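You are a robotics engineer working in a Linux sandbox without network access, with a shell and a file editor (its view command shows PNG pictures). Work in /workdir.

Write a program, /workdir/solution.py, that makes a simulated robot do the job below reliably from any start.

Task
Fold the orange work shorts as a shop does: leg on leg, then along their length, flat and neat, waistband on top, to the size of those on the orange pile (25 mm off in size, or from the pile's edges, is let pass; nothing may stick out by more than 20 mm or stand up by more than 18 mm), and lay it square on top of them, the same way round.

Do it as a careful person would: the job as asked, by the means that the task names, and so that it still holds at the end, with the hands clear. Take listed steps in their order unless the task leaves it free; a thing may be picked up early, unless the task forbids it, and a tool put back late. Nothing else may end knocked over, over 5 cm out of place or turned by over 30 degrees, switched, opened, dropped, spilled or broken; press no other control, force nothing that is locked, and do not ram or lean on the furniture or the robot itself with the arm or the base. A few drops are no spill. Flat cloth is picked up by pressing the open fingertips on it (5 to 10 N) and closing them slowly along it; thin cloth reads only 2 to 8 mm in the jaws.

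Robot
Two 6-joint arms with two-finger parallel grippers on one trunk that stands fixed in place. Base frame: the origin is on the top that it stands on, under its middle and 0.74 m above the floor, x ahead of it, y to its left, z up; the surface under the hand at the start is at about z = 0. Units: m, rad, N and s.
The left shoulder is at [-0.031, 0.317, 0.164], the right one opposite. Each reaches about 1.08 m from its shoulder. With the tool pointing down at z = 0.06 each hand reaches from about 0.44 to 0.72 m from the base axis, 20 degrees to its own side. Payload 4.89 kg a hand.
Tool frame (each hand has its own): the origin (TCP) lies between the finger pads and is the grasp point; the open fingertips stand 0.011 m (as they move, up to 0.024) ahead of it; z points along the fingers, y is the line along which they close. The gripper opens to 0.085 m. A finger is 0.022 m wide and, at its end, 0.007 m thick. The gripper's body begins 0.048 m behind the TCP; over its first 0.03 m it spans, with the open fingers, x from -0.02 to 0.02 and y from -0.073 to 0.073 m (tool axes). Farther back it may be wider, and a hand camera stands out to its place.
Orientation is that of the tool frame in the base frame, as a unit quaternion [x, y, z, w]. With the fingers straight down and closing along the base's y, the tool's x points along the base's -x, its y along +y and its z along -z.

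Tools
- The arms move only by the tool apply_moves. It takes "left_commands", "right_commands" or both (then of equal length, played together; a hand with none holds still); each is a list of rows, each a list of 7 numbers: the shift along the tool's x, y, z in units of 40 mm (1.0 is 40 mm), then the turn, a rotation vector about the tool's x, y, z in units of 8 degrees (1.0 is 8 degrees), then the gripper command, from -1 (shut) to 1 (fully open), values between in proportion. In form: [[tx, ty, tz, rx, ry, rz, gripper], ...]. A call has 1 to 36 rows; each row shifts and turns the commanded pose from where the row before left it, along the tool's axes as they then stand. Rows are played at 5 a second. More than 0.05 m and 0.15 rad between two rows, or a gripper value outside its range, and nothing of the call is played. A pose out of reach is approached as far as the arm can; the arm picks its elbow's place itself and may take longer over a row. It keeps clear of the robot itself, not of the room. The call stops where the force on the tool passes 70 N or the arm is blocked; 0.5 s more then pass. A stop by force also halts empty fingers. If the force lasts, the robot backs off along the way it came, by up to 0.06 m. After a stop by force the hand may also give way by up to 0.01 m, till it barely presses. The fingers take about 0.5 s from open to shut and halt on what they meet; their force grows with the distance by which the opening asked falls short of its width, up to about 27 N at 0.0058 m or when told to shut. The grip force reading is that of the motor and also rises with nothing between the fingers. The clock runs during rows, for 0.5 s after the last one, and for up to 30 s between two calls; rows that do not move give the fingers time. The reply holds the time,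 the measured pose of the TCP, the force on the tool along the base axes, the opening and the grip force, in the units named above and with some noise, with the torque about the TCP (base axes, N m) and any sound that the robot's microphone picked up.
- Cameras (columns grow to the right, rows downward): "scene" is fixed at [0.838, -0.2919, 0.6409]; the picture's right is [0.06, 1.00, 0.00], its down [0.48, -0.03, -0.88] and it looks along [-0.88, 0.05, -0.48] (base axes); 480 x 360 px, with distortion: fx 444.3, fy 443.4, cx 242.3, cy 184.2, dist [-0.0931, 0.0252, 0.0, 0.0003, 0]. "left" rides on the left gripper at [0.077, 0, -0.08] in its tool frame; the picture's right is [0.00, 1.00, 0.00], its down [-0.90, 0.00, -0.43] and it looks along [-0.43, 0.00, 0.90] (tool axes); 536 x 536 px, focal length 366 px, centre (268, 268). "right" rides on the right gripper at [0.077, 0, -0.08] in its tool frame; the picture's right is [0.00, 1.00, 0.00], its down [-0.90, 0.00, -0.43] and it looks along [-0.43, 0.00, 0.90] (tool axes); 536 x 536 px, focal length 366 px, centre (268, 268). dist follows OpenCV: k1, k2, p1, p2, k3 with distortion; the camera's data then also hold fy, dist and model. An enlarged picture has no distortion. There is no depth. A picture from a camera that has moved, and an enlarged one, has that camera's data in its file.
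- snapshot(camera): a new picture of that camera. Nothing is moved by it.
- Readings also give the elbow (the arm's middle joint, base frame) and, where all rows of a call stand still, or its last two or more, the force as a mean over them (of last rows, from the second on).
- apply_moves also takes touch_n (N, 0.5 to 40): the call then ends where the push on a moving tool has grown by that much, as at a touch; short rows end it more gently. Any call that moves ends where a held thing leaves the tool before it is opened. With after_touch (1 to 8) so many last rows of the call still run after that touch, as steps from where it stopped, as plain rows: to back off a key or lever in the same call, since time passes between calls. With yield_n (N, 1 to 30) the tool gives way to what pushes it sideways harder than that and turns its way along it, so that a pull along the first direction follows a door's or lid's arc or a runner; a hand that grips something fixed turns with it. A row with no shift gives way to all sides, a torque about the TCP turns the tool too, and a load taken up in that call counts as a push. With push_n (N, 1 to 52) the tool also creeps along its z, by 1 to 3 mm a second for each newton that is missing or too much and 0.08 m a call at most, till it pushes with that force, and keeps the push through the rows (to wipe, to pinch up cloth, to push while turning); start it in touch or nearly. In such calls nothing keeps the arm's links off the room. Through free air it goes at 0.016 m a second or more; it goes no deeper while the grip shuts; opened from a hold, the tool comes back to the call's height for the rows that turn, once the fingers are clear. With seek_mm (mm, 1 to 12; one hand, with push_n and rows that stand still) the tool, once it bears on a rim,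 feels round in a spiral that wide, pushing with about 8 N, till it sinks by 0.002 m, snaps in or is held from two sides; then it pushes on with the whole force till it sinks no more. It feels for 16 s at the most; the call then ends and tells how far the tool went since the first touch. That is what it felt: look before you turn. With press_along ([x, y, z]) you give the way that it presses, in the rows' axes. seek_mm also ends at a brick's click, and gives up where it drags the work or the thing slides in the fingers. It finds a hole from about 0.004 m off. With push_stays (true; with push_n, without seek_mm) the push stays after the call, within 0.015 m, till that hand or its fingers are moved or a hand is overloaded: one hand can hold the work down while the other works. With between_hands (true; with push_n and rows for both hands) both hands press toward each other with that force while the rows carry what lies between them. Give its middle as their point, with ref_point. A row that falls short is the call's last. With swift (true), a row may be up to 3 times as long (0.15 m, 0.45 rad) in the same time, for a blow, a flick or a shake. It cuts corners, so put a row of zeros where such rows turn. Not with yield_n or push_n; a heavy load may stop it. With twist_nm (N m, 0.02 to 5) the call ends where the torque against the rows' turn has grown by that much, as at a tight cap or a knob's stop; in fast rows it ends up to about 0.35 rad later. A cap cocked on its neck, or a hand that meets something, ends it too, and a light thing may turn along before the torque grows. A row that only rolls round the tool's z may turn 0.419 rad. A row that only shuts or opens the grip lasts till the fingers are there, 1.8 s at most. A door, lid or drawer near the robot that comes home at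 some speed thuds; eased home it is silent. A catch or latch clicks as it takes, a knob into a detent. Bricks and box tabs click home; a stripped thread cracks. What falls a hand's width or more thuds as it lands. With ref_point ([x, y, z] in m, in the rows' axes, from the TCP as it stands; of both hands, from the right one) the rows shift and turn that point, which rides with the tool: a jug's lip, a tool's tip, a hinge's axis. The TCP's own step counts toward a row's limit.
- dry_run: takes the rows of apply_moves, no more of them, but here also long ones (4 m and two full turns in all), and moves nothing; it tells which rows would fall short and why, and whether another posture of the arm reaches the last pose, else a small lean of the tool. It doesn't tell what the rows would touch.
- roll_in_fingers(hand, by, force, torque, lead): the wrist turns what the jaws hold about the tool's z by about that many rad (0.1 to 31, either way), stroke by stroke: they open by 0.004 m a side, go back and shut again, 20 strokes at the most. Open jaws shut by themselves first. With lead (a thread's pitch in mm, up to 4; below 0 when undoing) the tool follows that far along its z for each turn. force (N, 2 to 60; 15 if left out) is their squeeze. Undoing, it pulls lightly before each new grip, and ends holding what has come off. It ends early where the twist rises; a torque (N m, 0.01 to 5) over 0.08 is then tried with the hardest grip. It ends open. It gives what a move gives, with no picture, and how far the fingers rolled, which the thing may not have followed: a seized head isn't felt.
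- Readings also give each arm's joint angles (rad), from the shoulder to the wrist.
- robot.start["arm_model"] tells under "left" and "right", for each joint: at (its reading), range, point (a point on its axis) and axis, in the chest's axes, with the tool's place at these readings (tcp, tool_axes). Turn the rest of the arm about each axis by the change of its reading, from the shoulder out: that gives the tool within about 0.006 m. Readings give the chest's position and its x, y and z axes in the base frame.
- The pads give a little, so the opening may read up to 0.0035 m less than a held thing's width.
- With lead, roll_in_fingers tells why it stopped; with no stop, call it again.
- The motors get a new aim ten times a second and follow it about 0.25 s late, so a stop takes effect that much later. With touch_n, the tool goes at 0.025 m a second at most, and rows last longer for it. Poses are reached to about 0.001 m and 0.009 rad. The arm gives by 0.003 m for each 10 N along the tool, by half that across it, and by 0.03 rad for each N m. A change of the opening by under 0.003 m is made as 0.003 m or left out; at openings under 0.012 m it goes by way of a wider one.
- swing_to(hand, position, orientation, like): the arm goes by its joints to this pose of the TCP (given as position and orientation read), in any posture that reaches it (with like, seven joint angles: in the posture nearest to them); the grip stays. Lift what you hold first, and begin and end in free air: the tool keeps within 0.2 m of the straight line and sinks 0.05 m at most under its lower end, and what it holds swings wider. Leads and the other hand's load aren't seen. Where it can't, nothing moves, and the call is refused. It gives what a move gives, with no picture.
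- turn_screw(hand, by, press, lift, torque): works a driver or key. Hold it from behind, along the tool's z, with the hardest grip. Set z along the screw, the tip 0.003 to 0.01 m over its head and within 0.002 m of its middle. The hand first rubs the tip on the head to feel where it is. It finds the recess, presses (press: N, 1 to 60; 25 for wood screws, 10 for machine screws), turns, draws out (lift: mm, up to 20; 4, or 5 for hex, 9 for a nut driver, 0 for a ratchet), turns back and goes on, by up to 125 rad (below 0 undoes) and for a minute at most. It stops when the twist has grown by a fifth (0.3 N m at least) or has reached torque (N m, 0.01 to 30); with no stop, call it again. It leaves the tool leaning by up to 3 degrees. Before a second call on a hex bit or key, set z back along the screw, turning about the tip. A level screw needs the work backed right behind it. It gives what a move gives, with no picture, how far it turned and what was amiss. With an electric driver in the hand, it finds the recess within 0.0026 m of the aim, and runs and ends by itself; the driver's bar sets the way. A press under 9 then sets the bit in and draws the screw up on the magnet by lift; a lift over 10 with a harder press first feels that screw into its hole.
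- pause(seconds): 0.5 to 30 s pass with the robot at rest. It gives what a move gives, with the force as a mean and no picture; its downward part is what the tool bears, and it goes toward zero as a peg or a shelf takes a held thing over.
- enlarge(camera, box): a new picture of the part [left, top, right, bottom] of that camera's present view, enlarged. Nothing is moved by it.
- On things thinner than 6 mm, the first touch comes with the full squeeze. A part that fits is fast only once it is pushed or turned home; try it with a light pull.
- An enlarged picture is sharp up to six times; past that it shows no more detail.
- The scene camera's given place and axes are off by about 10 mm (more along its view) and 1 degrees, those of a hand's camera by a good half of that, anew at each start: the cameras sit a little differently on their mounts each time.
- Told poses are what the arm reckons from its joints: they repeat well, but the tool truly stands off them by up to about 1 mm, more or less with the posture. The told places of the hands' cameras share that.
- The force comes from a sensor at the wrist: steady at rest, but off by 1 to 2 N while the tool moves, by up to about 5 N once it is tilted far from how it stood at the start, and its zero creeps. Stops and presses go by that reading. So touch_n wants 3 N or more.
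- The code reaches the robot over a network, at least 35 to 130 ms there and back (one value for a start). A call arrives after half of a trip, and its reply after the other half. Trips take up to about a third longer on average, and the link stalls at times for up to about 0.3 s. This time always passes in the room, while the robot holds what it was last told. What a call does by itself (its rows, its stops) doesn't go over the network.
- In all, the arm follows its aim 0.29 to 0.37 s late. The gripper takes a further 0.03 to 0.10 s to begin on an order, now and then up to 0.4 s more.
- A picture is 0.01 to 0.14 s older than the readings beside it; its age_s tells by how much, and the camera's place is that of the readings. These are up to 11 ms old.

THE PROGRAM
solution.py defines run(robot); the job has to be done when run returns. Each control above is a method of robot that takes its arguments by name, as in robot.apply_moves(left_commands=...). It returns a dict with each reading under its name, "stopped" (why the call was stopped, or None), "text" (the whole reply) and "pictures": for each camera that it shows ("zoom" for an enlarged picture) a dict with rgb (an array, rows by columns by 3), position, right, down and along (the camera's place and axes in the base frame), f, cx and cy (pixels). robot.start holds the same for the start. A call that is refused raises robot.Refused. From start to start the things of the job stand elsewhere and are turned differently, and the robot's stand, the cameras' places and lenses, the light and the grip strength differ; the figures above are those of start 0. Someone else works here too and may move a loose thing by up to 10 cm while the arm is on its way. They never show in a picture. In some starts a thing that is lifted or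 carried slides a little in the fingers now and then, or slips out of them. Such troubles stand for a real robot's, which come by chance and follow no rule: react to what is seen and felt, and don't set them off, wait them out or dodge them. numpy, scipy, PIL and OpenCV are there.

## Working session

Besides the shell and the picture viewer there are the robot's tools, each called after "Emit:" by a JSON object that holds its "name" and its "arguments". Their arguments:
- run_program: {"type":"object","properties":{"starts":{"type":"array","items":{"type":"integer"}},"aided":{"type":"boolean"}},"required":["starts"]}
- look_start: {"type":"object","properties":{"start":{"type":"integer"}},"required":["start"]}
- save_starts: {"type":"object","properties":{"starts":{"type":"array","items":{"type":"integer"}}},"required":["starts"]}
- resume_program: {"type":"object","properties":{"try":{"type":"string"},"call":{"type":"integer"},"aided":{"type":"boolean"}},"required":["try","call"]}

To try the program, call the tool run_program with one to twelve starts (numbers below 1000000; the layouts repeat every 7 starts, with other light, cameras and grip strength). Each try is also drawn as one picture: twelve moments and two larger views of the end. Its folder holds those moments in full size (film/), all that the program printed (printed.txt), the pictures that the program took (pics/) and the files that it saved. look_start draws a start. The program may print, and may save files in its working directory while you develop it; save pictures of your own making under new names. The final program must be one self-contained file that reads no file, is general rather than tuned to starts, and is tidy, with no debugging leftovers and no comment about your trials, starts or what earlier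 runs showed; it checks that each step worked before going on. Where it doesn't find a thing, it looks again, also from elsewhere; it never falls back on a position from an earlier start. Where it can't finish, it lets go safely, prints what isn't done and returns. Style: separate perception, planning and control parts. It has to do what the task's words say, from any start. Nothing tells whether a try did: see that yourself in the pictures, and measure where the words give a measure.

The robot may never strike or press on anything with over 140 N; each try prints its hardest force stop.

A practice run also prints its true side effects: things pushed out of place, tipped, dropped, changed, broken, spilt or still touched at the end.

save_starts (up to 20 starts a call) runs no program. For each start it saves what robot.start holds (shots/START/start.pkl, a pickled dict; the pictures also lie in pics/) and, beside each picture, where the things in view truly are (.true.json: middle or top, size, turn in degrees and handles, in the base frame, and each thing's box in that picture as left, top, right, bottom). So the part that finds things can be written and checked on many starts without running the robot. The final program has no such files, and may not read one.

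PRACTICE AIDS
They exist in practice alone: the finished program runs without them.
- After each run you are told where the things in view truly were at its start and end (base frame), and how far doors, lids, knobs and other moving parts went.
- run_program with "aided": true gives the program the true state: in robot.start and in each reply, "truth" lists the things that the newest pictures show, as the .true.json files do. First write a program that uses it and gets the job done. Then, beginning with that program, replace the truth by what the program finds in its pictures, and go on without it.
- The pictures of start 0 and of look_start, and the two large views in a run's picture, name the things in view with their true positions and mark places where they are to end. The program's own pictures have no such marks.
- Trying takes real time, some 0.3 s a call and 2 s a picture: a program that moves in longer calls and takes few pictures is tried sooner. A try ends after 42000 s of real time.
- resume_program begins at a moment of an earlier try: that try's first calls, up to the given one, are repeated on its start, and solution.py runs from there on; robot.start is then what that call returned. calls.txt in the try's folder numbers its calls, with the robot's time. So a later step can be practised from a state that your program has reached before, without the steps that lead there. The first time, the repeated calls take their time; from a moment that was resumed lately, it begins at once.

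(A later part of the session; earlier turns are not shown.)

```bash
cd /workdir; cat dev/see.py dev/job.py dev/e8.py
```

```text
CAMERA_PLACE = np.array([0.077, 0, -0.08])
CAMERA_AXES = np.array([[0, 1, 0], [-0.903, 0, -0.43], [-0.43, 0, 0.903]]).T
def orange(rgb):
    """Pixels of orange cloth: clearly redder than wood, whatever the light's cast."""
    red, green, blue = np.log(cv2.GaussianBlur(rgb, (0, 0), 0.7).astype(np.float32) + 3).transpose(2, 0, 1)
    redness = red - green - 0.7 * (green - blue)
    plain = (redness < 0.17) & (red > np.log(50))
    return (redness > (np.median(redness[plain]) if plain.any() else 0.04) + 0.16) & (red > np.log(30))
class View:
    """One picture of a hand camera with its place in the base frame."""
    def __init__(self, picture, hand, gap=OPEN):
        self.rgb, self.hand, self.gap = picture['rgb'], hand, gap
        self.f, self.centre = float(picture['f']), np.array([picture['cx'], picture['cy']], float)
        self.origin = np.array(picture['position'], float)
        self.axes = np.array([picture['right'], picture['down'], picture['along']], float).T
    def corrected(self, error):
        view = object.__new__(View); view.__dict__.update(self.__dict__)
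        view.origin = self.origin + self.axes @ error[:3]
        view.axes = self.axes @ Rot.from_rotvec(error[3:]).as_matrix()
        return view
    def pixels(self, points):
        local = (np.asarray(points, float) - self.origin) @ self.axes
        return self.centre + self.f * local[..., :2] / np.maximum(local[..., 2:], 1e-3)
    def on_level(self, pixels, z=0.0):
        flat = (np.asarray(pixels, float) - self.centre) / self.f
        rays = np.concatenate([flat, np.ones_like(flat[..., :1])], -1) @ self.axes.T
        return self.origin + rays * ((z - self.origin[2]) / rays[..., 2:])
    def clear(self):
        """Pixels that the hand's own fingers leave free."""
        mask = np.ones(self.rgb.shape[:2], np.uint8)
        for sign in (-1, 1):
            inner, tip = self.gap / 2 - 0.004, tip_length(self.gap) + 0.004
            sections = ((tip, inner, inner + 0.017), (tip - 0.035, inner, inner + 0.026), (-0.045, inner, 0.08))
            for near, far in zip(sections, sections[1:]):
                box = np.array([(x, sign * y, z) for z, *ys in (near, far) for y in ys for x in (-0.016, 0.016)])
                local = (box - CAMERA_PLACE) @ CAMERA_AXES
                outline = self.centre + self.f * local[:, :2] / local[:, 2:]
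                cv2.fillConvexPoly(mask, cv2.convexHull(outline.astype(np.int32)), 0)
        return mask

class Grid:
    def __init__(self, x0, x1, y0, y1, step):
        self.corner, self.step = np.array([x0, y0]), step
        self.x, self.y = np.meshgrid(np.arange(x0, x1, step), np.arange(y0, y1, step), indexing='ij')
    def sample(self, view, image, z=0.0):
        uv = (view.pixels(np.stack([self.x, self.y, np.full_like(self.x, z)], -1)) - PIX).astype(np.float32)
        return cv2.remap(image, uv[..., 0], uv[..., 1], cv2.INTER_LINEAR)
    def xy(self, cells):
        return self.corner + self.step * np.asarray(cells, float)[..., ::-1]
    def cells(self, xy):
        return ((np.asarray(xy, float)[..., :2] - self.corner) / self.step)[..., ::-1]
PIX=0.5
def table_matches(views):
    grid = Grid(0.12, 0.55, -0.9, 0.55, 0.0015)
    half, reach = 14, 18
    maps, valid = [], []
    for view in views:
        grey = cv2.cvtColor(view.rgb, cv2.COLOR_RGB2GRAY).astype(np.float32)
        flat = grid.sample(view, grey)
        maps.append(cv2.GaussianBlur(flat, (0, 0), 1.0) - cv2.GaussianBlur(flat, (0, 0), 8))
        bare = view.clear() & ~cv2.dilate(orange(view.rgb).astype(np.uint8), np.ones((15, 15), np.uint8))
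        valid.append(cv2.erode(grid.sample(view, bare * 255) // 255, np.ones((2 * half + 5,) * 2, np.uint8)))
    matches = []
    for i in range(len(views)):
        for j in range(i):
            both = valid[i] & valid[j]
            both[:half + reach] = both[-half - reach - 1:] = 0
            both[:, :half + reach] = both[:, -half - reach - 1:] = 0
            corners = cv2.goodFeaturesToTrack(maps[i], 40, 0.05, 20, mask=both, blockSize=9) if both.any() else None
            here, there = [], []
            for c, r in ([] if corners is None else corners.reshape(-1, 2).astype(int)):
                patch = maps[i][r - half:r + half + 1, c - half:c + half + 1]
                m = half + reach
                score = cv2.matchTemplate(maps[j][r - m:r + m + 1, c - m:c + m + 1], patch, cv2.TM_CCOEFF_NORMED)
                _, best, _, (u, v) = cv2.minMaxLoc(score)
                if best > 0.8 and 0 < min(u, v) and max(u, v) < 2 * reach:
                    peak = lambda a, b, d: 0.5 * (a - d) / (a - 2 * b + d)
                    here.append((c, r))
                    there.append((c - reach + u + peak(*score[v, u - 1:u + 2]), r - reach + v + peak(*score[v - 1:v + 2, u])))
            if here:
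                matches.append([(k, views[k].pixels(np.c_[grid.xy(cells), np.zeros(len(cells))])) for k, cells in ((i, here), (j, there))])
    return matches
def mount_errors(views):
    matches = table_matches(views)
    spread = np.tile([0.004] * 3 + [0.008] * 3, 2)
    def misfit(x):
        errors = dict(zip(('left', 'right'), (x * spread).reshape(2, 6)))
        fixed = [view.corrected(errors[view.hand]) for view in views]
        gaps = [(fixed[i].on_level(a) - fixed[j].on_level(b))[:, :2].ravel() / 0.001 for (i, a), (j, b) in matches]
        return np.concatenate(gaps + [x])
    fit = least_squares(misfit, np.zeros(12), loss='soft_l1')
    mount_errors.info=(len(fit.fun)//2, np.median(np.abs(misfit(np.zeros(12)))), np.median(np.abs(fit.fun)))
    return dict(zip(('left', 'right'), (fit.x * spread).reshape(2, 6)))

BENCH = Grid(0.0, 0.6, -0.5, 0.5, 0.002)
def footprint(views, grid=BENCH, z=0.004):
    """Cells that look orange in every view that shows them."""
    votes = np.zeros(grid.x.shape, int); vetoes = votes.copy()
    for view in views:
        both = grid.sample(view, np.dstack([view.clear(), orange(view.rgb)]).astype(np.uint8) * 255, z)
        shown, cloth = both[..., 0] == 255, both[..., 1] > 127
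        votes += shown & cloth; vetoes += shown & ~cloth
    return cv2.morphologyEx(((votes > 0) & (vetoes == 0)).astype(np.uint8), cv2.MORPH_OPEN, np.ones((3, 3), np.uint8))
def blob_points(mask, grid=BENCH):
    count, labels, stats, _ = cv2.connectedComponentsWithStats(mask)
    if count < 2: return np.zeros((0, 2))
    chosen = labels == 1 + np.argmax(stats[1:, cv2.CC_STAT_AREA])
    return np.stack([grid.x[chosen], grid.y[chosen]], 1)
def far_tip(points, direction):
    """The outermost point along `direction`, and the way from it into the cloth."""
    reach = points @ direction
    tip = points[reach > reach.max() - 0.003].mean(0)
    near = points[np.linalg.norm(points - tip, axis=1) < 0.06]
    return tip, unit(near.mean(0) - tip)
REST = {h: [pose()] for h in HANDS}
class Job:
    def __init__(s, robot):
        s.robot = robot; s.arms = Arms(robot); s.errors = {h: np.zeros(6) for h in HANDS}
    def look(s, hand):
        return View(s.robot.snapshot(camera=hand)['pictures'][hand], hand, s.arms.gap(hand)).corrected(s.errors[hand])
    def both(s): return [s.look(h) for h in HANDS]
    def zooms(s, view, size=170):
        m = cv2.morphologyEx((orange(view.rgb) & (view.clear() > 0)).astype(np.uint8), cv2.MORPH_OPEN, np.ones((5, 5), np.uint8)); m[400:] = 0
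        n, l, st, _ = cv2.connectedComponentsWithStats(m)
        if n < 2: return
        k = 1 + np.argmax(st[1:, 4]); x, y, w, h = st[k, :4]; m = l == k
        for v in np.linspace(max(0, min(y - 5, 536 - size)), min(536 - size, max(0, y + h + 5 - size)), int(np.ceil((h + 10) / size))):
            for u in np.linspace(max(0, min(x - 5, 536 - size)), min(536 - size, max(0, x + w + 5 - size)), int(np.ceil((w + 10) / size))):
                if m[int(v):int(v) + size, int(u):int(u) + size].sum() > 300: s.robot.enlarge(camera=view.hand, box=[int(u), int(v), int(u) + size, int(v) + size])
    def survey(s):
        a = s.arms; views = []
        a.move({h: pose(z=0.41, gap=OPEN) for h in HANDS}, ease=0)
        a.move({'left': pose((0.35, 0.2), 0.29, 40), 'right': pose((0.25, -0.62), 0.47, -90)}, 0.6, then=REST); views += s.both()
        a.move({'left': pose((0.33, 0.22), 0.24, -20), 'right': pose((0.36, -0.3), 0.26, 0)}, 0.6, then=REST); views += s.both()
        a.move({h: pose((0.33, 0.22 * SIDE[h]), 0.49, -90 * SIDE[h]) for h in HANDS}, 0.6, then=REST); views += s.both()
        s.errors = mount_errors(views); log('calib', mount_errors.info[0]); pickle.dump(s.errors, open('errors.pkl', 'wb'))
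    def pinch(s, spots, gap=0.07, z=0.0, via=None, lean=None):
        a = s.arms; rows = {}
        for h, (xy, yaw) in spots.items():
            rows[h] = [pose(z=z + d) for d in (0.03, 0.01, 0, 0)]
            rows[h] += [pose(xy + 0.0015 * k * heading(yaw), gap=g) for g, k in zip(np.linspace(gap, 0, 5)[1:], (1, -1, 1, -1))] + [pose(xy)]
        if a.move({h: (via or {}).get(h, []) + [pose(xy, 0.062 + z, yaw, (lean or {}).get(h, (0, 0)), gap)] for h, (xy, yaw) in spots.items()}, 0.5, then=rows): return False
        return all(a.gap(h) > 0.001 for h in spots)
    def release_rows(s, z=0.004, gap=0.045):
        return [pose(z=z + 0.004), pose(z=z, gap=gap / 2), pose(gap=gap), pose(), pose(z=z + 0.03), pose(z=z + 0.07)]
    def overview(s, zoom=False, label='', y=0.0, x=0.35, via=None):
        s.arms.move({h: (via or {}).get(h, []) + [pose((x, y + 0.15 * SIDE[h]), 0.45, -90 * SIDE[h], (0, 0), OPEN)] for h in HANDS}, 0.6, then=REST)
        log('OVER', label); views = s.both()
        if zoom:
            for v in views: s.zooms(v)
        return views
    def tip(s, views, direction, y0=-0.45, x0=0.12):
        m = footprint(views); m[(BENCH.y < y0) | (BENCH.x < x0)] = 0
        tip, inward = far_tip(blob_points(m), np.array(direction, float))
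        C = s.robot.corners(); d = np.linalg.norm(C - np.r_[tip, 0], axis=1); i = int(np.argmin(d))
        log('TIP', tip, round(bearing(inward)), 'HHWW'[i] + str(i), round(d[i], 3))
        return tip, inward, i
    def stretch(s, most, force=5):
        a = s.arms; line = a.aim['left'][:3] - a.aim['right'][:3]; d = np.linalg.norm(line)
        a.move({h: pose(*np.split(a.aim[h][:3] + SIDE[h] * unit(line) * max(most - d, 0.002) / 2, [2])) for h in HANDS}, 0.12, ease=0, touch_n=force)
        d = np.linalg.norm(a.aim['left'][:3] - a.aim['right'][:3]); log('SPAN', round(d, 3)); return d
    def shake(s, hands, dx=0.04):
        a = s.arms
        a.play({h: [pose(a.aim[h][:2] + (k * dx, 0)) for k in (-1, -1, 0, 0, -1, -1, 0, 0, 0)] for h in hands})
    def scene(s, label): log('SCENE', label); s.robot.snapshot(camera='scene')
def yaw_near(yaw, hand): return -90 * SIDE[hand] + wrap(yaw + 90 * SIDE[hand])
def chain(*steps): return {h: [st[h] for st in steps] for h in steps[0]}
def pair(x, y, z, half, **kw): return {h: pose((x, y + SIDE[h] * half), z, **kw) for h in HANDS}
def left_of(v): return np.array([-v[1], v[0]])
def to_waistband(job, xy, z, yaw):
    a = job.arms
    if not job.pinch({'right': (np.array(xy), yaw)}, OPEN, z, {'right': [pose(xy, 0.28, yaw)]}): return
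    a.move({'right': [pose((0.26, -0.14), 0.28), pose((0.33, -0.03), 0.68, 90, (0, 25)), pose((0.35, -0.075), 0.56, lean=(0, 15)), pose((0.41, -0.56), 0.2, lean=(0, 0))],
            'left': [pose(), pose((0.36, 0.35), 0.41), pose(), pose((0.36, 0.0), 0.35)]}, 0.45, then=REST)
    tip, inward, i = job.tip([job.look('left')], (0, 1))
    if not job.pinch({'left': (tip + 0.025 * inward, yaw_near(bearing(inward), 'left'))}): return
    a.move({'right': [pose((0.43, -0.46), 0.14), pose(z=0.19, gap=OPEN), pose(z=0.34), pose((0.38, -0.35), 0.41), pose(), pose((0.36, 0.0), 0.35)],
            'left': [pose(), pose(), pose((0.34, -0.02), 0.28, -90), pose((0.32, 0.006), 0.73, lean=(0, -35)), pose((0.33, 0.07), 0.655, lean=(0, -25)), pose((0.38, 0.70), 0.236, lean=(0, 0))]}, 0.45, then=REST)
    tip, inward, i = job.tip([job.look('right')], (0, -1))
    H = job.robot.corners()[:2, :2]; H = H[np.argmin(H[:, 1])]
    if np.linalg.norm(H - tip) > 0.04: tip = H - 0.01 * inward
    if not job.pinch({'right': (tip + 0.025 * inward, yaw_near(bearing(inward), 'right'))}): return
    a.move({'left': [pose((0.40, 0.55), 0.43), pose((0.49, 0.305), 0.52, -90)], 'right': [pose((0.40, 0.02), 0.28), pose((0.49, -0.305), 0.52, 90)]}, 0.45, then=REST)
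    half = 0.307
    job.scene('HH')
    a.move(chain(pair(0.53, 0, 0.476, half), pair(0.52, 0, 0.406, half), pair(0.21, 0, 0.236, half), pair(0.17, 0, 0.176, 0.2)), 0.3,
           then={h: [pose(z=0.2, gap=OPEN), pose(z=0.22), pose(z=0.25)] for h in HANDS})
    return True
def waist(robot):
    C = robot.corners(); W = C[2:, :2]; W = W[np.argsort(-W[:, 1])]
    along = unit(W[1] - W[0]); inward = left_of(along); inward *= np.sign(inward @ (np.array(robot.truth['centre'][:2]) - W[0]))
    return W, along, inward
def spread(job):
    a = job.arms; robot = job.robot
    W, along, inward = waist(robot); log('WAIST', W.ravel(), np.linalg.norm(W[0] - W[1]))
    if np.linalg.norm(W[0] - W[1]) < 0.28: return
    spots = {h: (W[i] + SIDE[h] * along * 0.022 + 0.012 * inward, yaw_near(bearing(SIDE[h] * along), h)) for i, h in enumerate(HANDS)}
    if not job.pinch(spots, 0.05): return
    half = np.linalg.norm(W[0] - W[1]) / 2 - 0.022
    a.move(chain({h: pose(z=0.1) for h in HANDS}, {h: pose((0.45, SIDE[h] * half), 0.53, -90 * SIDE[h]) for h in HANDS}), 0.4)
    half = (job.stretch(0.39) - 0.008) / 2; job.shake(HANDS); job.scene('WW')
    end = {h: pose((0.11, SIDE[h] * half - 0.01), 0.018, lean=(-8, 10 * SIDE[h])) for h in HANDS}
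    a.move(chain(pair(0.55, -0.01, 0.51, half), pair(0.555, -0.01, 0.455, half), pair(0.33, -0.01, 0.26, half), end), 0.3, then={h: job.release_rows() for h in HANDS})
    return True
def valley(job, views, k):
    a = job.arms; robot = job.robot
    W, along, v = waist(robot); mid = W.mean(0); P = blob_points(footprint(views)); u = -along
    def hems(P): return [far_tip(P, unit(v + s * u))[0] for s in (1, -1)]
    H = hems(P); log('FLAT W', W.ravel(), 'H', np.ravel(H), 'uv', [((p - mid) @ u, (p - mid) @ v) for p in H])
    if min(abs((p - mid) @ u) for p in H) < 0.2: return
    if k >= 4:
        spots = {h: H[i] - 0.045 * v - SIDE[h] * 0.04 * u for i, h in enumerate(HANDS)}
        need = {h: np.clip(0.305 - abs((H[i] - mid) @ u), 0, 0.05) for i, h in enumerate(HANDS)}
        a.move({h: pose(spots[h], 0.06, -90 * SIDE[h], (21, 0), 0.0) for h in HANDS}, 0.5,
               then={h: [pose(z=0.03), pose(z=0.01), pose(z=0.001), pose()] + [pose(spots[h] + SIDE[h] * u * need[h] * t) for t in (0.33, 0.66, 1, 1)] + [pose(z=0.03), pose(z=0.07)] for h in HANDS})
        H = hems(blob_points(footprint(job.overview(False, 'spread')))); log('SPREAD', [((p - mid) @ u, (p - mid) @ v) for p in H])
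    gap = 0.05 if k % 2 else 0.04; bite = gap / 2 + 0.006
    start = {'right': W[1] + 0.022 * v + 0.006 * u, 'left': H[1] - 0.03 * v + 0.01 * u}
    goal = {'right': W[0] + 0.022 * v - (bite - 0.005) * u, 'left': H[0] - 0.03 * v - (bite - 0.005) * u}
    lean = {'right': (-17, 0), 'left': (17, 0)}
    via = {'right': [pose((0.22, -0.2), 0.3, 150)], 'left': [pose((0.47, 0.1), 0.35, -20)]}
    if not job.pinch({'right': (start['right'], 180 + bearing(v)), 'left': (start['left'], bearing(v))}, gap, 0, via, lean): return
    paths = {}
    for h in HANDS:
        r = np.linalg.norm(goal[h] - start[h]) / 2
        paths[h] = [pose(start[h] + (goal[h] - start[h]) * (1 - np.cos(t)) / 2, 0.012 + 0.85 * r * np.sin(t), lean=(lean[h][0] * 1.2, 12 * t / np.pi)) for t in np.linspace(0, np.pi, 9)[1:]]
    a.move(paths, 0.25, then=REST); job.scene('folded')
    sweep = (k // 2) % 2
    a.play({h: [pose(z=0.01, gap=0.025), pose(gap=0.05), pose()] + ([pose(goal[h] + u * d) for d in (0.02, 0.04, 0.06)] if sweep else []) + [pose(z=0.04), pose(z=0.08)] for h in HANDS})
    return {'right': [pose((0.22, 0.1), 0.3)], 'left': [pose((0.47, 0.3), 0.3)]}
def mountain(job, views, k):
    a = job.arms; robot = job.robot
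    W, along, v = waist(robot); mid = W.mean(0); P = blob_points(footprint(views)); u = -along
    Q = np.c_[(P - mid) @ u, (P - mid) @ v]; band = Q[np.abs(Q[:, 1] - 0.44) < 0.006][:, 0]
    if not ((band > 0).any() and (band < 0).any()): return
    lo, hi = band[band < 0].max(), band[band > 0].min(); log('NOTCH', lo, hi)
    spot = mid + 0.44 * v + (lo + hi) / 2 * u; lean = {'right': (-22, 0), 'left': (17, 0)}
    via = {'right': [pose((0.22, -0.1), 0.3, 150)], 'left': [pose((0.47, 0.1), 0.35, -20)]}
    job.pinch({'left': (spot, bearing(v))}, OPEN, 0, via, lean)
    a.play({'left': [pose(z=0.006, gap=0.015), pose(z=0.03), pose(z=0.05, gap=0.07)]})
    if not job.pinch({'right': (mid + 0.025 * v, 180 + bearing(v)), 'left': (spot, bearing(v))}, 0.06, 0, {'right': via['right'], 'left': [pose()]}, lean): return
    xs = {h: a.aim[h][0] for h in HANDS}
    def bar(y, z): return {h: pose((xs[h] + (0.008 if h == 'left' else 0), y), z) for h in HANDS}
    a.move(chain(bar(0.0, 0.2), bar(0.03, 0.34), bar(0.16, 0.33)), 0.3, then=REST); job.scene('mountain')
    a.move(chain(bar(0.165, 0.27), bar(0.01, 0.16), bar(-0.14, 0.016)), 0.25, then={h: job.release_rows(0.006) for h in HANDS})
    return {'right': [pose((0.22, -0.14), 0.3)], 'left': [pose((0.47, -0.05), 0.3)]}
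def cross(job, views, flip):
    a = job.arms; robot = job.robot; C = robot.corners(); N = np.array(robot.truth['neck'][:2]); W = C[2:, :2].mean(0)
    u = unit(W - N); v = -left_of(u); P = blob_points(footprint(views, z=0.008)); Q = np.c_[(P - N) @ u, (P - N) @ v]
    near = Q[(Q[:, 1] > 0.03) & (Q[:, 1] < 0.25)]; rows = np.round(near[:, 1] / 0.02).astype(int)
    edge = np.array([(r * 0.02, near[rows == r, 0].min()) for r in np.unique(rows)]); slope = np.polyfit(edge[:, 0], edge[:, 1], 1)[0]
    v = unit(v + slope * u); u = left_of(v); Q = np.c_[(P - N) @ u, (P - N) @ v]
    band = Q[np.abs(Q[:, 1] - 0.265) < 0.01][:, 0]
    log('HALF dW', C[2] - C[3], 'dH', C[0] - C[1], 'CW', np.linalg.norm(W - N), 'size', np.ptp(Q, axis=0), 'band', band.min(), band.max(), 'top', robot.truth['top_z'])
    ends = [N + 0.272 * v + (band.min() + 0.03) * u, N + 0.272 * v + (band.max() - 0.03) * u]; half = np.linalg.norm(ends[1] - ends[0]) / 2
    if half < 0.08: return
    s = 1 if (ends[1] - ends[0]) @ (1, 1) > 0 else -1
    angle = bearing(s * u); centre = np.mean(ends, 0)
    def bar(xy, z, angle): return {h: pose(np.array(xy) + SIDE[h] * half * heading(angle), z, angle - 180 if h == 'left' else angle) for h in HANDS}
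    b = bar(centre, 0, angle)
    if not job.pinch({h: (b[h][:2], b[h][3]) for h in HANDS}, 0.06, 0.001): return
    turn = 10; legs = -s * left_of(heading(turn)); d = -legs if flip else legs; end = np.array([0.325, -0.035]) + 0.17 * d
    a.move(chain(bar(centre, 0.15, angle), bar(centre, 0.33, angle), bar(end - 0.3 * d, 0.33, turn)), 0.3, then=REST); job.scene('cross')
    a.move(chain(bar(end - 0.29 * d, 0.27, turn), bar(end - 0.14 * d, 0.16, turn), bar(end, 0.02, turn)), 0.25, then={h: job.release_rows(0.01, 0.06) for h in HANDS})
    return d, s * heading(turn)
def transfer(job, views, d, seam, variant):
    a = job.arms; robot = job.robot; pile = robot.pile
    P = blob_points(footprint(views, z=0.012)); U, D = P @ seam, P @ d
    log('PACKET', np.ptp(U), np.ptp(D), 'top', robot.truth['top_z'])
    E = heading(pile['yaw'] + 90); S = -left_of(E); PF = np.array(pile['centre'][:2]) - 0.135 * E - 0.154 * S
    u0 = 0.245 if variant == 3 else 0.135
    spot = (U.min() + u0) * seam + (D[np.abs(U - U.min() - u0) < 0.015].max() - 0.015) * d; goal = PF + u0 * S + 0.02 * E
    a.move({'left': pose((0.36, 0.42), 0.35)}, 0.6)
    turn = wrap(bearing(S) - bearing(seam)); yaw = bearing(seam); yaw = -90 - turn + wrap(bearing(S) + 90)
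    if yaw > 200 or yaw < -100: log('yaw', yaw)
    if not job.pinch({'right': (spot, yaw)}, 0.06, 0.002, {'right': [pose(z=0.3, yaw=yaw)]}): return
    if variant < 2:
        h = (0.10, 0.17)[variant]; L = (0.19, 0.14)[variant]; corner = goal + (0.42 - goal[0]) / E[0] * E; path = []
        axle = spot - 0.2 * d; way = unit(corner - axle); a0 = bearing(way); a1 = a0 + wrap(bearing(-E) - a0)
        def at(axle, angle, z, L): return pose(axle + L * heading(angle), z, yaw + wrap(angle - bearing(d)))
        path = [at(axle + 0.1 * way, a0, h, L), at(corner - 0.06 * way, a0, h, L)]
        path += [at(corner - 0.06 * way * (1 - t) ** 2 - 0.06 * E * t * t, a0 + (a1 - a0) * t, h + 0.02 * t, L) for t in (0.25, 0.5, 0.75, 1)]
        a.move({'right': path}, 0.25, then={'right': [pose()]}); job.scene('carry'); job.look('right')
        a.move({'right': [pose(goal + 0.5 * h * E, h + 0.02), pose(goal, 0.05)]}, 0.2, then={'right': job.release_rows(0.042, 0.06)})
    else:
        w, L = (E, 0.27) if variant == 2 else (unit(0.125 * E - 0.115 * S), 0.36)
        back = -d if variant == 2 else unit(-0.125 * d - 0.115 * seam); tilt = 0 if variant == 2 else -35
        a.move({'right': [pose(spot + 0.1 * back, 0.15), pose(spot + 0.2 * back, L + 0.08, lean=tilt * seam), pose((0.42, -0.4), L + 0.1, yaw + turn / 2, tilt * heading(bearing(seam) + turn / 2)),
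                          pose(goal + (L + 0.01) * w, L + 0.07, yaw + turn, tilt * S)]}, 0.3, then={'right': [pose()] * 2}); job.scene('carry'); job.look('left')
        a.move({'right': [pose(goal + L * w, L + 0.02), pose(goal + L / 2 * w, L / 2 + 0.06), pose(goal, 0.05, lean=(0, 0))]}, 0.2, then={'right': job.release_rows(0.042, 0.06)})
    a.move({'right': [pose(z=0.25), pose((0.2, -0.62), 0.47, -90, (0, 0), OPEN)]}, 0.5, then={'right': [pose()]}); log('OVER pile'); job.zooms(job.look('right')); job.scene('end')
    log('END', robot.truth)
def run(robot):
    robot = Spy(robot); job = Job(robot); a = job.arms; k = start_no() % 12
    job.survey()
    if not to_waistband(job, (0.16, -0.13), 0.003, 90): return
    job.overview(False, 'HH')
    if not spread(job): return
    views = job.overview(True, 'flat', x=0.32, via={h: [pose((0.2, 0.17 * SIDE[h]), 0.25)] for h in HANDS})
    via = (valley if k < 9 else mountain)(job, views, k)
    if not via: return
    views = job.overview(True, 'half', 0.1 if k < 9 else 0, via=via)
    variant = (k + k // 4) % 4
    got = cross(job, views, variant >= 2)
    if not got: return
    views = job.overview(True, 'packet', -0.05, via={h: [pose(z=0.3)] for h in HANDS})
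    transfer(job, views, *got, variant)
```

```bash
cd /workdir; cat dev/ov.py dev/t8.py dev/fake2.py; wc -l dev/*.py
```

```text
exec(open('/workdir/dev/show.py').read())
def overs(run):
    L=open(run+'/log.txt').read().split('\n'); out={}
    for i,l in enumerate(L):
        if l.startswith('OVER'):
            ks=[int(re.match(r'\[(\d+)\]',x)[1]) for x in L[i+1:i+3] if re.match(r'\[(\d+)\] snap',x)]
            out.setdefault(l.split()[1] if len(l.split())>1 else '',[]).append(ks)
    return out
if __name__=='__main__':
    rn,label=sys.argv[1],sys.argv[2]; ims=[]
    for run in sorted(glob.glob(f'/workdir/runs/{rn}_*'),key=lambda r:int(r.split('start')[1])):
        o=overs(run)
        for ks in o.get(label,[]):
            V=views(run);T=truths(run)
            ims.append(plan([V[k] for k in ks],T=T.get(ks[-1]),label=run.split('start')[1]+label))
    save(tile(ims,3 if len(ims)<10 else 4),'/workdir/pics/a.png')
exec(open('/workdir/dev/fake2.py').read()); exec(open('/workdir/dev/job.py').read()); exec(open('/workdir/dev/e8.py').read())
K=int(os.environ.get('ST',0))
r=Fake(0); r.state['text']=''; r.state['stopped']=None
for h in HANDS: r.start['pictures'].setdefault(h,r.start['pictures']['scene'])
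mount_errors=lambda v:{h:np.zeros(6) for h in HANDS}; mount_errors.info=[0]
pickle.dump=lambda *a:0
tips=iter([((0.42,-0.18),(0,-1),0),((0.42,0.14),(0,1),3)])
Job.tip=lambda s,*a,**k:[np.array(v) if i<2 else v for i,v in enumerate(next(tips))]
Job.zooms=lambda *a:0
_st=Job.stretch; Job.stretch=lambda s,most,force=5:_st(s,most-0.05)
HALF=np.array([(0,0),(0.19,0),(0.19,0.04),(0.25,0.15),(0.285,0.48),(0.033,0.48),(0,0.28)])
def fill(*polys):
    m=np.zeros(BENCH.x.shape,np.uint8)
    for p in polys: cv2.fillPoly(m,[BENCH.cells(p).round().astype(np.int32)],1)
    return m
M=[None]; footprint=lambda *a,**k:M[0]
_ov=Job.overview
def ov(s,z=False,label='',*a,**kw):
    T=s.robot.truth
    def put(o,v,u,both):
        o,v,u=map(np.array,(o,v,u)); f=lambda q,sg=1:o+np.outer(q[:,0]*sg,u)+np.outer(q[:,1],v)
        A,B=f(HALF),f(HALF,-1 if both else 1); M[0]=fill(A,B)
        T['own_corners']=np.c_[[A[4],B[4],B[1],A[1]],np.zeros(4)].tolist(); T['neck']=[*o,0]; T['centre']=[*(o+0.25*v),0]
    if label=='HH': put((0.46,0),(-1,0),(0,1),True)
    if label=='flat': put((0.09,0),(1,0),(0,1),True)
    if label=='half':
        if K%12<9: put((0.09,0),(1,0),(0,1),False)
        else: put((0.09,-0.16),(1,0),(0,1),False)
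    if label=='packet':
        A=s.arms.aim; c=(A['left'][:2]+A['right'][:2])/2; t=unit(A['left'][:2]-A['right'][:2]); n=left_of(t)*np.sign(left_of(t)@(np.array([0.36,-0.05])-c))
        M[0]=fill(np.array([c-0.14*t-0.02*n,c+0.14*t-0.02*n,c+0.14*t+0.25*n,c-0.14*t+0.25*n]))
    return _ov(s,z,label,*a,**kw)
Job.overview=ov
def keep(s,r):
    if s.truth is None: s.truth=dict(centre=[0.3,0,0],neck=[0.47,0,0],own_corners=[[0.42,0.14,0]]*4,top_z=0); s.pile=dict(centre=eval(os.environ.get('P','[0.207,-0.688]')),yaw=float(os.environ.get('Y',-84)))
Spy.keep=keep
run(r)
import sys,pickle,os
for f in ('head','dbg','move','see','kin'): exec(open(f'/workdir/dev/{f}.py').read())
_src=open('/workdir/dev/fake.py').read(); exec(_src[_src.index('class Fake'):].replace("print('   q',*(s.q[h].round(2) for h in cmd),'  !!!! '+str(bad) if bad else '')","bad={k:v for k,v in bad.items() if 'dq' not in k}; bad and print('  !!!! '+str(bad))").replace("s.state[h+'_finger_gap']=round(0.0425*(r[6]+1),4)","s.state[h+'_finger_gap']=max(0.003,round(0.0425*(r[6]+1),4))"))
Fake.start_text=''

_pg=pair_gap
def who(B,C):
    D=np.linalg.norm(B[:,None,:3]-C[None,:,:3],axis=2)-B[:,None,3]-C[None,:,3]; i,j=np.unravel_index(D.argmin(),D.shape); return i,j,B[i].round(2),C[j].round(2),D.min().round(3)
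def pair_gap(B,C):
    g=_pg(B,C)
    if g<0.02 and len(B)==len(C) and os.environ.get('WHO'): print('   who',*who(B,C))
    return g
   30 dev/dbg.py
   18 dev/e1.py
   27 dev/e2.py
   64 dev/e3.py
   15 dev/e4.py
   19 dev/e5.py
  137 dev/e6.py
   80 dev/e7.py
  119 dev/e8.py
   32 dev/fake.py
   12 dev/fake2.py
   28 dev/head.py
   74 dev/job.py
   43 dev/kin.py
  169 dev/lib.py
  111 dev/move.py
   16 dev/ov.py
   17 dev/p1.py
  114 dev/see.py
    7 dev/sheet.py
   47 dev/show.py
   37 dev/t8.py
   46 dev/viz.py
 1262 total
```

View /workdir/start0/pics/000_scene.png

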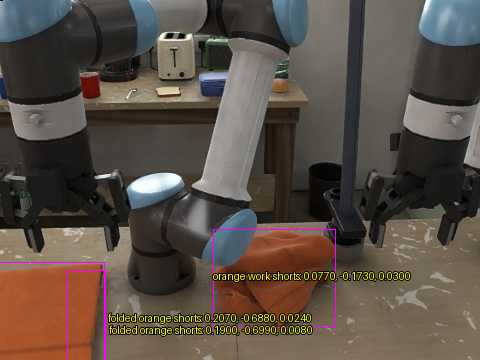

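```bash
cd /workdir; cat dev/show.py dev/viz.py; ls runs/013_start59; ls runs/013_start59/film; cat runs/013_start59/log.txt | cut -c1-220; cat runs/013_start59/printed.txt | head -30
```

```text
import sys,glob,re; sys.path.insert(0,'/workdir/dev')
import os
if os.path.exists('/workdir/pics/a.png'): os.remove('/workdir/pics/a.png')
from viz import load,save,tile
import pickle,os,json
for f in ('head','move','see'): exec(open(f'/workdir/dev/{f}.py').read())
def views(run):
    try: E=pickle.load(open(run+'/errors.pkl','rb'))
    except Exception: E={h:np.zeros(6) for h in HANDS}
    out={}; hand='right'; gaps={}; g={h:OPEN for h in HANDS}
    for l in open(run+'/log.txt'):
        m=re.match(r'\[(\d+)\] t=.*?g([\d.]+) \|.*?g([\d.]+)',l)
        if m: g=dict(left=float(m[2])/1000,right=float(m[3])/1000)
        m=re.match(r'\[(\d+)\] snap',l)
        if m: gaps[int(m[1])]=g
    calls=[int(l.split()[0]) for l in open(run+'/calls.txt') if l.split()[-1] in('snapshot','enlarge')]
    calls=iter(calls)
    for f in sorted(glob.glob(run+'/pics/*.png'),key=lambda f:int(os.path.basename(f).split('_')[0])):
        k,cam=os.path.basename(f)[:-4].split('_'); k=int(k)
        if k==0: continue
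        k=next(calls)
        if cam=='scene': out[k]=(f,cam,'right'); continue
        out[k]=(f,cam,hand:=(cam if cam!='zoom' else hand))
    class L(dict):
        def __getitem__(s,k):
            f,cam,hand=dict.__getitem__(s,k); p=load(f); v=View(p,hand,gaps.get(k,{hand:OPEN})[hand]).corrected(E[hand]); v.cam=cam; return v
        def cam(s,k): return dict.__getitem__(s,k)[1]
    return L(out)
def truths(run):
    T={}
    for l in open(run+'/log.txt'):
        m=re.match(r'\[(\d+)\] snap \w+ H (\[.*\]) W (\[.*\]) C (\[.*\]) top',l)
        if m: T[int(m[1])]=np.array(eval(m[2])+eval(m[3])+[eval(m[4])])
    return T
G0=Grid(0.05,0.6,-0.42,0.42,0.002)
def plan(vs,grid=G0,z=0.005,T=None,label=''):
    acc=0;W=0
    for v in vs:
        d=np.hypot(grid.x-v.origin[0],grid.y-v.origin[1]); w=(grid.sample(v,(v.clear() if v.cam!='zoom' else np.ones((536,536),np.uint8))*255,z)==255)*np.exp(-d*40)*(v.f/366)**4+1e-30
        acc=acc+grid.sample(v,v.rgb,z)*w[...,None]; W=W+w
    im=np.ascontiguousarray((acc/W[...,None]).astype(np.uint8))
    for x in np.arange(-0.2,0.7,0.1):
        for y in np.arange(-1,0.7,0.1): cv2.circle(im,tuple(grid.cells((x,y)).round().astype(int)),1,(0,255,255) if abs(y)>0.01 else (255,255,255),-1)
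    if T is not None:
        for p,n in zip(T,('H0','H1','W2','W3','C')):
            c=tuple(grid.cells(p).round().astype(int)); cv2.circle(im,c,2,(0,255,0),-1); cv2.putText(im,n+(f' {p[2]*100:.0f}' if p[2]>0.025 else ''),(c[0]+4,c[1]),0,0.4,(0,255,0),1)
    cv2.putText(im,label,(3,12),0,0.45,(255,255,0),1); return im
import numpy as np, cv2, pickle, json, sys, os
def load(path):
    if path.endswith('.pkl'): return pickle.load(open(path,'rb'))['pic']
    d=json.load(open(path[:-4]+'.json')); d={k:(np.array(v) if isinstance(v,list) else v) for k,v in d.items()}
    d['rgb']=cv2.imread(path)[:,:,::-1].copy(); return d
def project(p,P):
    d=np.asarray(P,float)-np.array(p['position']); z=d@np.array(p['along']); x=d@np.array(p['right'])/z; y=d@np.array(p['down'])/z
    if p.get('dist') is not None:
        k1,k2,p1,p2,k3=p['dist']; r=x*x+y*y; f=1+k1*r+k2*r*r+k3*r**3
        x,y=x*f+2*p1*x*y+p2*(r+2*x*x), y*f+p1*(r+2*y*y)+2*p2*x*y
    u=p['cx']+p['f']*x; v=p['cy']+p.get('fy',p['f'])*y
    return np.stack([np.where(z>0,u,-1e4),np.where(z>0,v,-1e4)],-1)
def ray(p,uv):
    uv=np.asarray(uv,float); x=(uv[...,0]-p['cx'])/p['f']; y=(uv[...,1]-p['cy'])/p.get('fy',p['f'])
    if p.get('dist') is not None:
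        q=cv2.undistortPoints(np.stack([x,y],-1).reshape(-1,1,2),np.eye(3),np.array(p['dist'],float)).reshape(x.shape+(2,)); x,y=q[...,0],q[...,1]
    return x[...,None]*p['right']+y[...,None]*p['down']+p['along']
def onplane(p,uv,z=0):
    r=ray(p,uv); return p['position']+r*((z-p['position'][2])/r[...,2])[...,None]
def top(p,x0,x1,y0,y1,res=0.001,z=0,grid=0.1):
    xs=np.arange(x0,x1,res); ys=np.arange(y0,y1,res); Y,X=np.meshgrid(ys,xs)
    uv=project(p,np.stack([X,Y,X*0+z],-1)).astype(np.float32)
    im=cv2.remap(p['rgb'],uv[...,0],uv[...,1],cv2.INTER_CUBIC)
    if grid:
        for x in np.arange(np.ceil(x0/grid-1e-6),x1/grid)*grid:
            r=int(round((x-x0)/res)); im[r:r+1,::4]=(0,255,255); cv2.putText(im,f'{x:.2f}',(2,r-2),0,0.4,(255,255,0),1)
        for y in np.arange(np.ceil(y0/grid-1e-6),y1/grid)*grid:
            c=int(round((y-y0)/res)); im[::4,c:c+1]=(0,255,255); cv2.putText(im,f'{y:.2f}',(c+2,12),0,0.4,(255,255,0),1)
    return im
def save(im,name='pics/a.png'): cv2.imwrite(name,np.ascontiguousarray(im[:,:,::-1]))
def tile(ims,n=3,size=None):
    if size: ims=[cv2.resize(i,(int(i.shape[1]*size/i.shape[0]),size),interpolation=cv2.INTER_AREA) for i in ims]
    h=max(i.shape[0] for i in ims); w=max(i.shape[1] for i in ims)
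    ims=[np.pad(i,((0,h-i.shape[0]),(0,w-i.shape[1]),(0,0))) for i in ims]
    while len(ims)%n: ims.append(ims[0]*0)
    return np.vstack([np.hstack(ims[i:i+n]) for i in range(0,len(ims),n)])
if __name__=='__main__':
    import glob
    d=sys.argv[1]; fs=sorted(glob.glob(d+'/pics/*.png')); lo=int(sys.argv[2]) if len(sys.argv)>2 else 1; hi=int(sys.argv[3]) if len(sys.argv)>3 else 9999
    size=int(sys.argv[4]) if len(sys.argv)>4 else 400; n=int(sys.argv[5]) if len(sys.argv)>5 else 3
    ims=[]
    for f in fs:
        k=int(os.path.basename(f).split('_')[0])
        if lo<=k<=hi:
            im=cv2.imread(f)[:,:,::-1].copy(); im=cv2.resize(im,(size,int(im.shape[0]*size/im.shape[1])),interpolation=cv2.INTER_AREA); cv2.putText(im,os.path.basename(f)[:-4],(4,14),0,0.5,(255,255,0),1); ims.append(im)
    save(tile(ims,n))
calls.txt
errors.pkl
film
film.png
log.txt
pics
printed.txt
solution.py
00_0s.png
01_14s.png
02_27s.png
03_34s.png
04_46s.png
05_55s.png
06_71s.png
07_86s.png
08_93s.png
09_106s.png
10_112s.png
11_112s.png
[1] t=1.2 (2 rows 1.2s, real 4) | l [ 0.384 -0.058  0.421] F[-0.1, -0.2, 0.1] g85.0 | r [ 0.483 -0.531  0.421] F[0.0, 0.5, 0.1] g85.0  
[2] t=3.3 (7 rows 2.1s, real 7) | l [0.35  0.2   0.301] F[0.1, 0.0, 0.2] g85.0 | r [ 0.25  -0.62   0.481] F[0.2, 0.3, 0.4] g85.0  
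[3] snap left H [[0.02, -0.175, 0.001], [0.109, -0.068, 0.002]] W [[0.053, -0.143, 0.029], [0.187, -0.122, 0.002]] C [0.156, -0.108, 0.002] top 0.094
[4] snap right H [[0.02, -0.175, 0.001], [0.109, -0.068, 0.002]] W [[0.053, -0.143, 0.029], [0.187, -0.122, 0.002]] C [0.156, -0.108, 0.002] top 0.094
[5] t=5.7 (7 rows 2.4s, real 7) | l [0.33  0.22  0.252] F[0.0, -0.4, 0.7] g85.0 | r [ 0.359 -0.299  0.272] F[-0.2, 0.2, 0.5] g85.0  
[6] snap left H [[0.02, -0.175, 0.001], [0.109, -0.068, 0.002]] W [[0.053, -0.143, 0.029], [0.187, -0.122, 0.002]] C [0.156, -0.108, 0.002] top 0.094
[7] snap right H [[0.02, -0.175, 0.001], [0.109, -0.068, 0.002]] W [[0.053, -0.143, 0.029], [0.187, -0.122, 0.002]] C [0.156, -0.108, 0.002] top 0.094
[8] t=8.2 (7 rows 2.5s, real 8) | l [0.33  0.221 0.5  ] F[0.4, -0.5, -0.1] g85.0 | r [ 0.33  -0.221  0.501] F[0.0, 0.1, -0.6] g85.0  
[9] snap left H [[0.02, -0.175, 0.001], [0.109, -0.068, 0.002]] W [[0.053, -0.143, 0.029], [0.187, -0.122, 0.002]] C [0.156, -0.108, 0.002] top 0.094
[10] snap right H [[0.02, -0.175, 0.001], [0.109, -0.068, 0.002]] W [[0.053, -0.143, 0.029], [0.187, -0.122, 0.002]] C [0.156, -0.108, 0.002] top 0.094
calib 221
[11] t=13.8 (15 rows 5.6s, real 160) | l [0.33 0.22 0.5 ] F[0.0, 0.1, -0.2] g85.0 | r [ 0.162 -0.131  0.028] F[-0.7, -1.1, 6.4] g8.6  
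[12] t=18.3 (19 rows 4.5s, real 154) | l [0.36  0.    0.361] F[0.1, 0.3, 0.4] g85.0 | r [ 0.408 -0.56   0.224] F[-0.6, 0.8, -0.7] g8.6  
[13] snap left H [[0.403, -0.376, 0.001], [0.428, -0.181, 0.014]] W [[0.453, -0.478, 0.056], [0.416, -0.549, 0.19]] C [0.436, -0.539, 0.212] top 0.233
TIP [ 0.424 -0.187] -96 H1 0.016
[14] t=21.9 (14 rows 3.6s, real 111) | l [ 0.421 -0.212  0.026] F[-0.6, -0.3, 5.1] g5.9 | r [ 0.408 -0.56   0.224] F[-0.4, 0.9, -0.6] g8.6  
[15] t=27.3 (23 rows 5.4s, real 139) | l [0.377 0.699 0.262] F[0.2, 0.0, -0.3] g3.9 | r [0.362 0.001 0.359] F[-0.2, -0.6, 0.7] g84.6  
[16] snap right H [[0.327, 0.107, 0.015], [0.384, 0.725, 0.252]] W [[0.252, 0.461, 0.004], [0.26, 0.188, 0.006]] C [0.322, 0.32, 0.003] top 0.258
TIP [0.325 0.113] 92 H0 0.016
[17] t=31.1 (14 rows 3.8s, real 107) | l [0.377 0.698 0.262] F[0.3, -0.2, 0.0] g3.9 | r [0.325 0.14  0.027] F[-0.9, 0.5, 7.0] g5.9  
[18] t=34.1 (11 rows 3.0s, real 75) | l [0.492 0.306 0.544] F[-0.2, -0.6, -1.0] g3.9 | r [ 0.492 -0.303  0.542] F[-0.5, 1.2, -1.1] g4.3  
SCENE HH
[19] snap scene H [[0.5, -0.333, 0.539], [0.499, 0.332, 0.534]] W [[0.484, 0.138, 0.122], [0.482, -0.22, 0.173]] C [0.523, -0.047, 0.14] top 0.549
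[20] t=37.9 (15 rows 3.8s, real 92) | l [0.17  0.201 0.261] F[-0.1, 0.3, -0.1] g85.0 | r [ 0.17  -0.201  0.261] F[-0.5, 0.2, -0.2] g85.0  
[21] t=39.6 (5 rows 1.7s, real 14) | l [0.351 0.15  0.461] F[-0.3, -0.2, -0.2] g85.0 | r [ 0.351 -0.149  0.461] F[-0.5, -0.2, 0.0] g85.0  
OVER HH
[22] snap left H [[0.169, -0.318, 0.011], [0.148, 0.322, 0.002]] W [[0.45, 0.141, 0.009], [0.401, -0.223, 0.017]] C [0.433, -0.044, 0.006] top 0.046
[23] snap right H [[0.169, -0.318, 0.011], [0.148, 0.322, 0.002]] W [[0.45, 0.141, 0.009], [0.401, -0.223, 0.017]] C [0.433, -0.044, 0.006] top 0.046
WAIST [ 0.45   0.141  0.401 -0.223] 0.3672832694256573
[24] t=43.3 (14 rows 3.7s, real 69) | l [0.433 0.121 0.027] F[-0.8, -1.1, 7.3] g3.1 | r [ 0.391 -0.199  0.028] F[0.1, 1.8, 4.9] g3.5  
[25] t=45.6 (8 rows 2.3s, real 90) | l [0.45  0.162 0.548] F[0.8, -0.6, -0.9] g3.1 | r [ 0.451 -0.161  0.548] F[-1.0, 0.9, -1.0] g3.5  
[26] t=47.0 (2 rows 1.4s, real 49) | l [0.45  0.169 0.552] F[0.0, -2.7, -0.5] g3.1 | r [ 0.45  -0.168  0.551] F[-0.2, 2.4, -0.7] g3.5 stopped in row 1 (left hand): the force on the tool changed by as much 
SPAN 0.337
[27] t=49.5 (9 rows 2.5s, real 95) | l [0.45  0.169 0.551] F[0.2, -2.5, -1.3] g3.1 | r [ 0.45  -0.168  0.551] F[-0.5, 2.5, -0.2] g3.5  
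SCENE WW
[28] snap scene H [[0.471, -0.263, 0.076], [0.451, 0.201, 0.07]] W [[0.46, 0.181, 0.534], [0.459, -0.183, 0.545]] C [0.459, 0.001, 0.536] top 0.553
[29] t=54.7 (21 rows 5.2s, real 110) | l [0.114 0.152 0.099] F[0.4, -0.9, -0.5] g45.2 | r [ 0.113 -0.171  0.101] F[-0.3, 0.0, 1.0] g44.9  
[30] t=56.7 (6 rows 2.0s, real 7) | l [0.321 0.151 0.46 ] F[0.0, 0.0, 0.0] g85.0 | r [ 0.32  -0.148  0.461] F[-0.6, 0.2, 0.1] g85.0  
OVER flat
[31] snap left H [[0.543, -0.297, 0.013], [0.513, 0.222, 0.002]] W [[0.104, 0.166, 0.025], [0.082, -0.189, 0.018]] C [0.075, -0.007, 0.013] top 0.034
[32] snap right H [[0.543, -0.297, 0.013], [0.513, 0.222, 0.002]] W [[0.104, 0.166, 0.025], [0.082, -0.189, 0.018]] C [0.075, -0.007, 0.013] top 0.034
NOTCH -0.017261251973843435 0.07655876241937566
[51] t=62.7 (17 rows 6.0s, real 32) | l [ 0.529 -0.011  0.029] F[-0.7, 0.3, 1.0] g0.0 | r [ 0.32  -0.149  0.461] F[-0.5, 0.0, 0.1] g85.0  
[52] t=64.0 (3 rows 1.3s, real 16) | l [ 0.53  -0.009  0.069] F[-1.0, 0.7, 0.4] g70.6 | r [ 0.32  -0.148  0.461] F[-0.6, 0.1, 0.3] g85.0  
[53] t=68.0 (16 rows 4.0s, real 42) | l [ 0.527 -0.01   0.028] F[-2.9, 0.2, 6.1] g2.0 | r [ 0.125 -0.013  0.029] F[-1.1, 0.8, 8.2] g5.1  
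[54] t=70.7 (10 rows 2.7s, real 59) | l [0.534 0.16  0.353] F[-2.3, 1.0, -0.6] g2.0 | r [0.127 0.162 0.351] F[-0.3, -0.8, 0.5] g4.3  
SCENE mountain
[55] snap scene H [[0.563, 0.108, 0.085], [0.385, 0.2, 0.002]] W [[0.06, 0.161, 0.179], [0.099, 0.11, 0.175]] C [0.075, 0.155, 0.339] top 0.352
[56] t=75.0 (17 rows 4.3s, real 85) | l [ 0.537 -0.14   0.102] F[-0.8, 1.2, -0.1] g45.2 | r [ 0.125 -0.141  0.102] F[-1.7, -0.3, 1.1] g45.6  
[57] t=77.5 (9 rows 2.5s, real 8) | l [0.351 0.151 0.461] F[0.5, -0.1, -0.1] g85.0 | r [ 0.349 -0.149  0.462] F[-0.4, 0.2, 0.0] g85.0  
OVER half
[58] snap left H [[0.565, 0.099, 0.01], [0.389, 0.198, 0.002]] W [[0.056, 0.007, 0.018], [0.098, 0.002, 0.001]] C [0.074, -0.161, 0.015] top 0.037
[59] snap right H [[0.565, 0.099, 0.01], [0.389, 0.198, 0.002]] W [[0.056, 0.007, 0.018], [0.098, 0.002, 0.001]] C [0.074, -0.161, 0.015] top 0.037
HALF dW [-0.042  0.005  0.017] dH [ 0.176 -0.099  0.008] CW 0.16552718809911562 size [0.357 0.521] band -0.0022610989913474265 0.29470646821888036 top 0.037
[72] t=82.5 (14 rows 5.0s, real 61) | l [0.321 0.126 0.029] F[-1.6, 0.7, 13.5] g4.7 | r [ 0.345 -0.11   0.029] F[-2.0, 0.3, 12.3] g10.1  
[73] t=86.2 (15 rows 3.7s, real 95) | l [0.417 0.112 0.35 ] F[0.0, 0.4, -0.8] g2.7 | r [0.184 0.073 0.349] F[0.1, -0.1, -1.2] g5.5  
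SCENE cross
[74] snap scene H [[0.134, 0.001, 0.032], [0.452, 0.098, 0.2]] W [[0.314, 0.118, 0.063], [0.186, 0.038, 0.047]] C [0.155, 0.109, 0.073] top 0.348
[75] t=90.2 (16 rows 4.0s, real 85) | l [ 0.471 -0.182  0.1  ] F[0.2, -0.5, 0.0] g60.5 | r [ 0.237 -0.223  0.099] F[-0.5, 0.2, 0.4] g60.1  
[76] t=92.6 (8 rows 2.4s, real 11) | l [0.349 0.1   0.46 ] F[-0.3, 0.1, -0.4] g85.0 | r [ 0.351 -0.199  0.461] F[-0.6, 0.1, 0.4] g85.0  
OVER packet
[77] snap left H [[0.123, 0.019, 0.004], [0.517, -0.101, 0.009]] W [[0.324, 0.061, 0.021], [0.185, 0.028, 0.005]] C [0.153, 0.016, 0.029] top 0.048
[78] snap right H [[0.123, 0.019, 0.004], [0.517, -0.101, 0.009]] W [[0.324, 0.061, 0.021], [0.185, 0.028, 0.005]] C [0.153, 0.016, 0.029] top 0.048
PACKET 0.4248613276939825 0.3109468823129124 top 0.048
[87] t=95.1 (4 rows 2.5s, real 4) | l [0.36  0.42  0.361] F[-0.1, -0.1, 0.3] g85.0 | r [ 0.351 -0.199  0.461] F[-0.7, -0.1, 0.2] g85.0  
[88] t=99.2 (17 rows 4.1s, real 50) | l [0.36  0.421 0.361] F[-0.2, -0.3, 0.2] g85.0 | r [ 0.259 -0.226  0.03 ] F[-1.0, 1.1, 13.1] g9.0  
[89] t=105.8 (29 rows 6.6s, real 154) | l [0.36  0.421 0.361] F[0.0, -0.4, 0.2] g85.0 | r [ 0.224 -0.703  0.212] F[0.1, -0.9, -1.2] g3.5  
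SCENE carry
[90] snap scene H [[0.3, -0.647, 0.001], [0.241, -0.905, 0.005]] W [[0.408, -0.807, 0.019], [0.354, -0.676, 0.006]] C [0.311, -0.68, 0.018] top 0.212
[91] snap right H [[0.3, -0.647, 0.001], [0.241, -0.905, 0.005]] W [[0.408, -0.807, 0.019], [0.354, -0.676, 0.006]] C [0.311, -0.68, 0.018] top 0.212
[92] t=109.7 (15 rows 3.9s, real 94) | l [0.36  0.421 0.361] F[0.0, -0.2, 0.2] g85.0 | r [-0.001 -0.663  0.13 ] F[-0.1, -0.1, 0.0] g59.7  
[93] t=111.8 (7 rows 2.1s, real 7) | l [0.36  0.421 0.361] F[0.2, 0.3, 0.2] g85.0 | r [ 0.2   -0.622  0.481] F[-0.9, -0.1, 0.6] g85.0  
OVER pile
[94] snap right H [[0.272, -0.665, 0.001], [0.202, -0.852, 0.007]] W [[0.268, -0.744, 0.041], [0.267, -0.62, 0.053]] C [0.228, -0.608, 0.033] top 0.082
SCENE end
[99] snap scene H [[0.272, -0.665, 0.001], [0.202, -0.852, 0.007]] W [[0.268, -0.744, 0.041], [0.267, -0.62, 0.053]] C [0.228, -0.608, 0.033] top 0.082
END {'name': 'orange work shorts', 'centre': [0.131, -0.702, 0.051], 'corners': [[0.202, -0.866, 0.009], [0.266, -0.613, 0.058], [-0.007, -0.62, 0.046], [0.065, -0.817, 0.048]], 'top_z': 0.082, 'own_corners': [[0.272, -0
```

```bash
cd /workdir; python3 dev/ov.py 013 flat; cp pics/a.png pics/b.png; python3 dev/ov.py 013 half; cp pics/a.png pics/c.png;  python3 dev/ov.py 013 packet
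```

```text
(no output)
```

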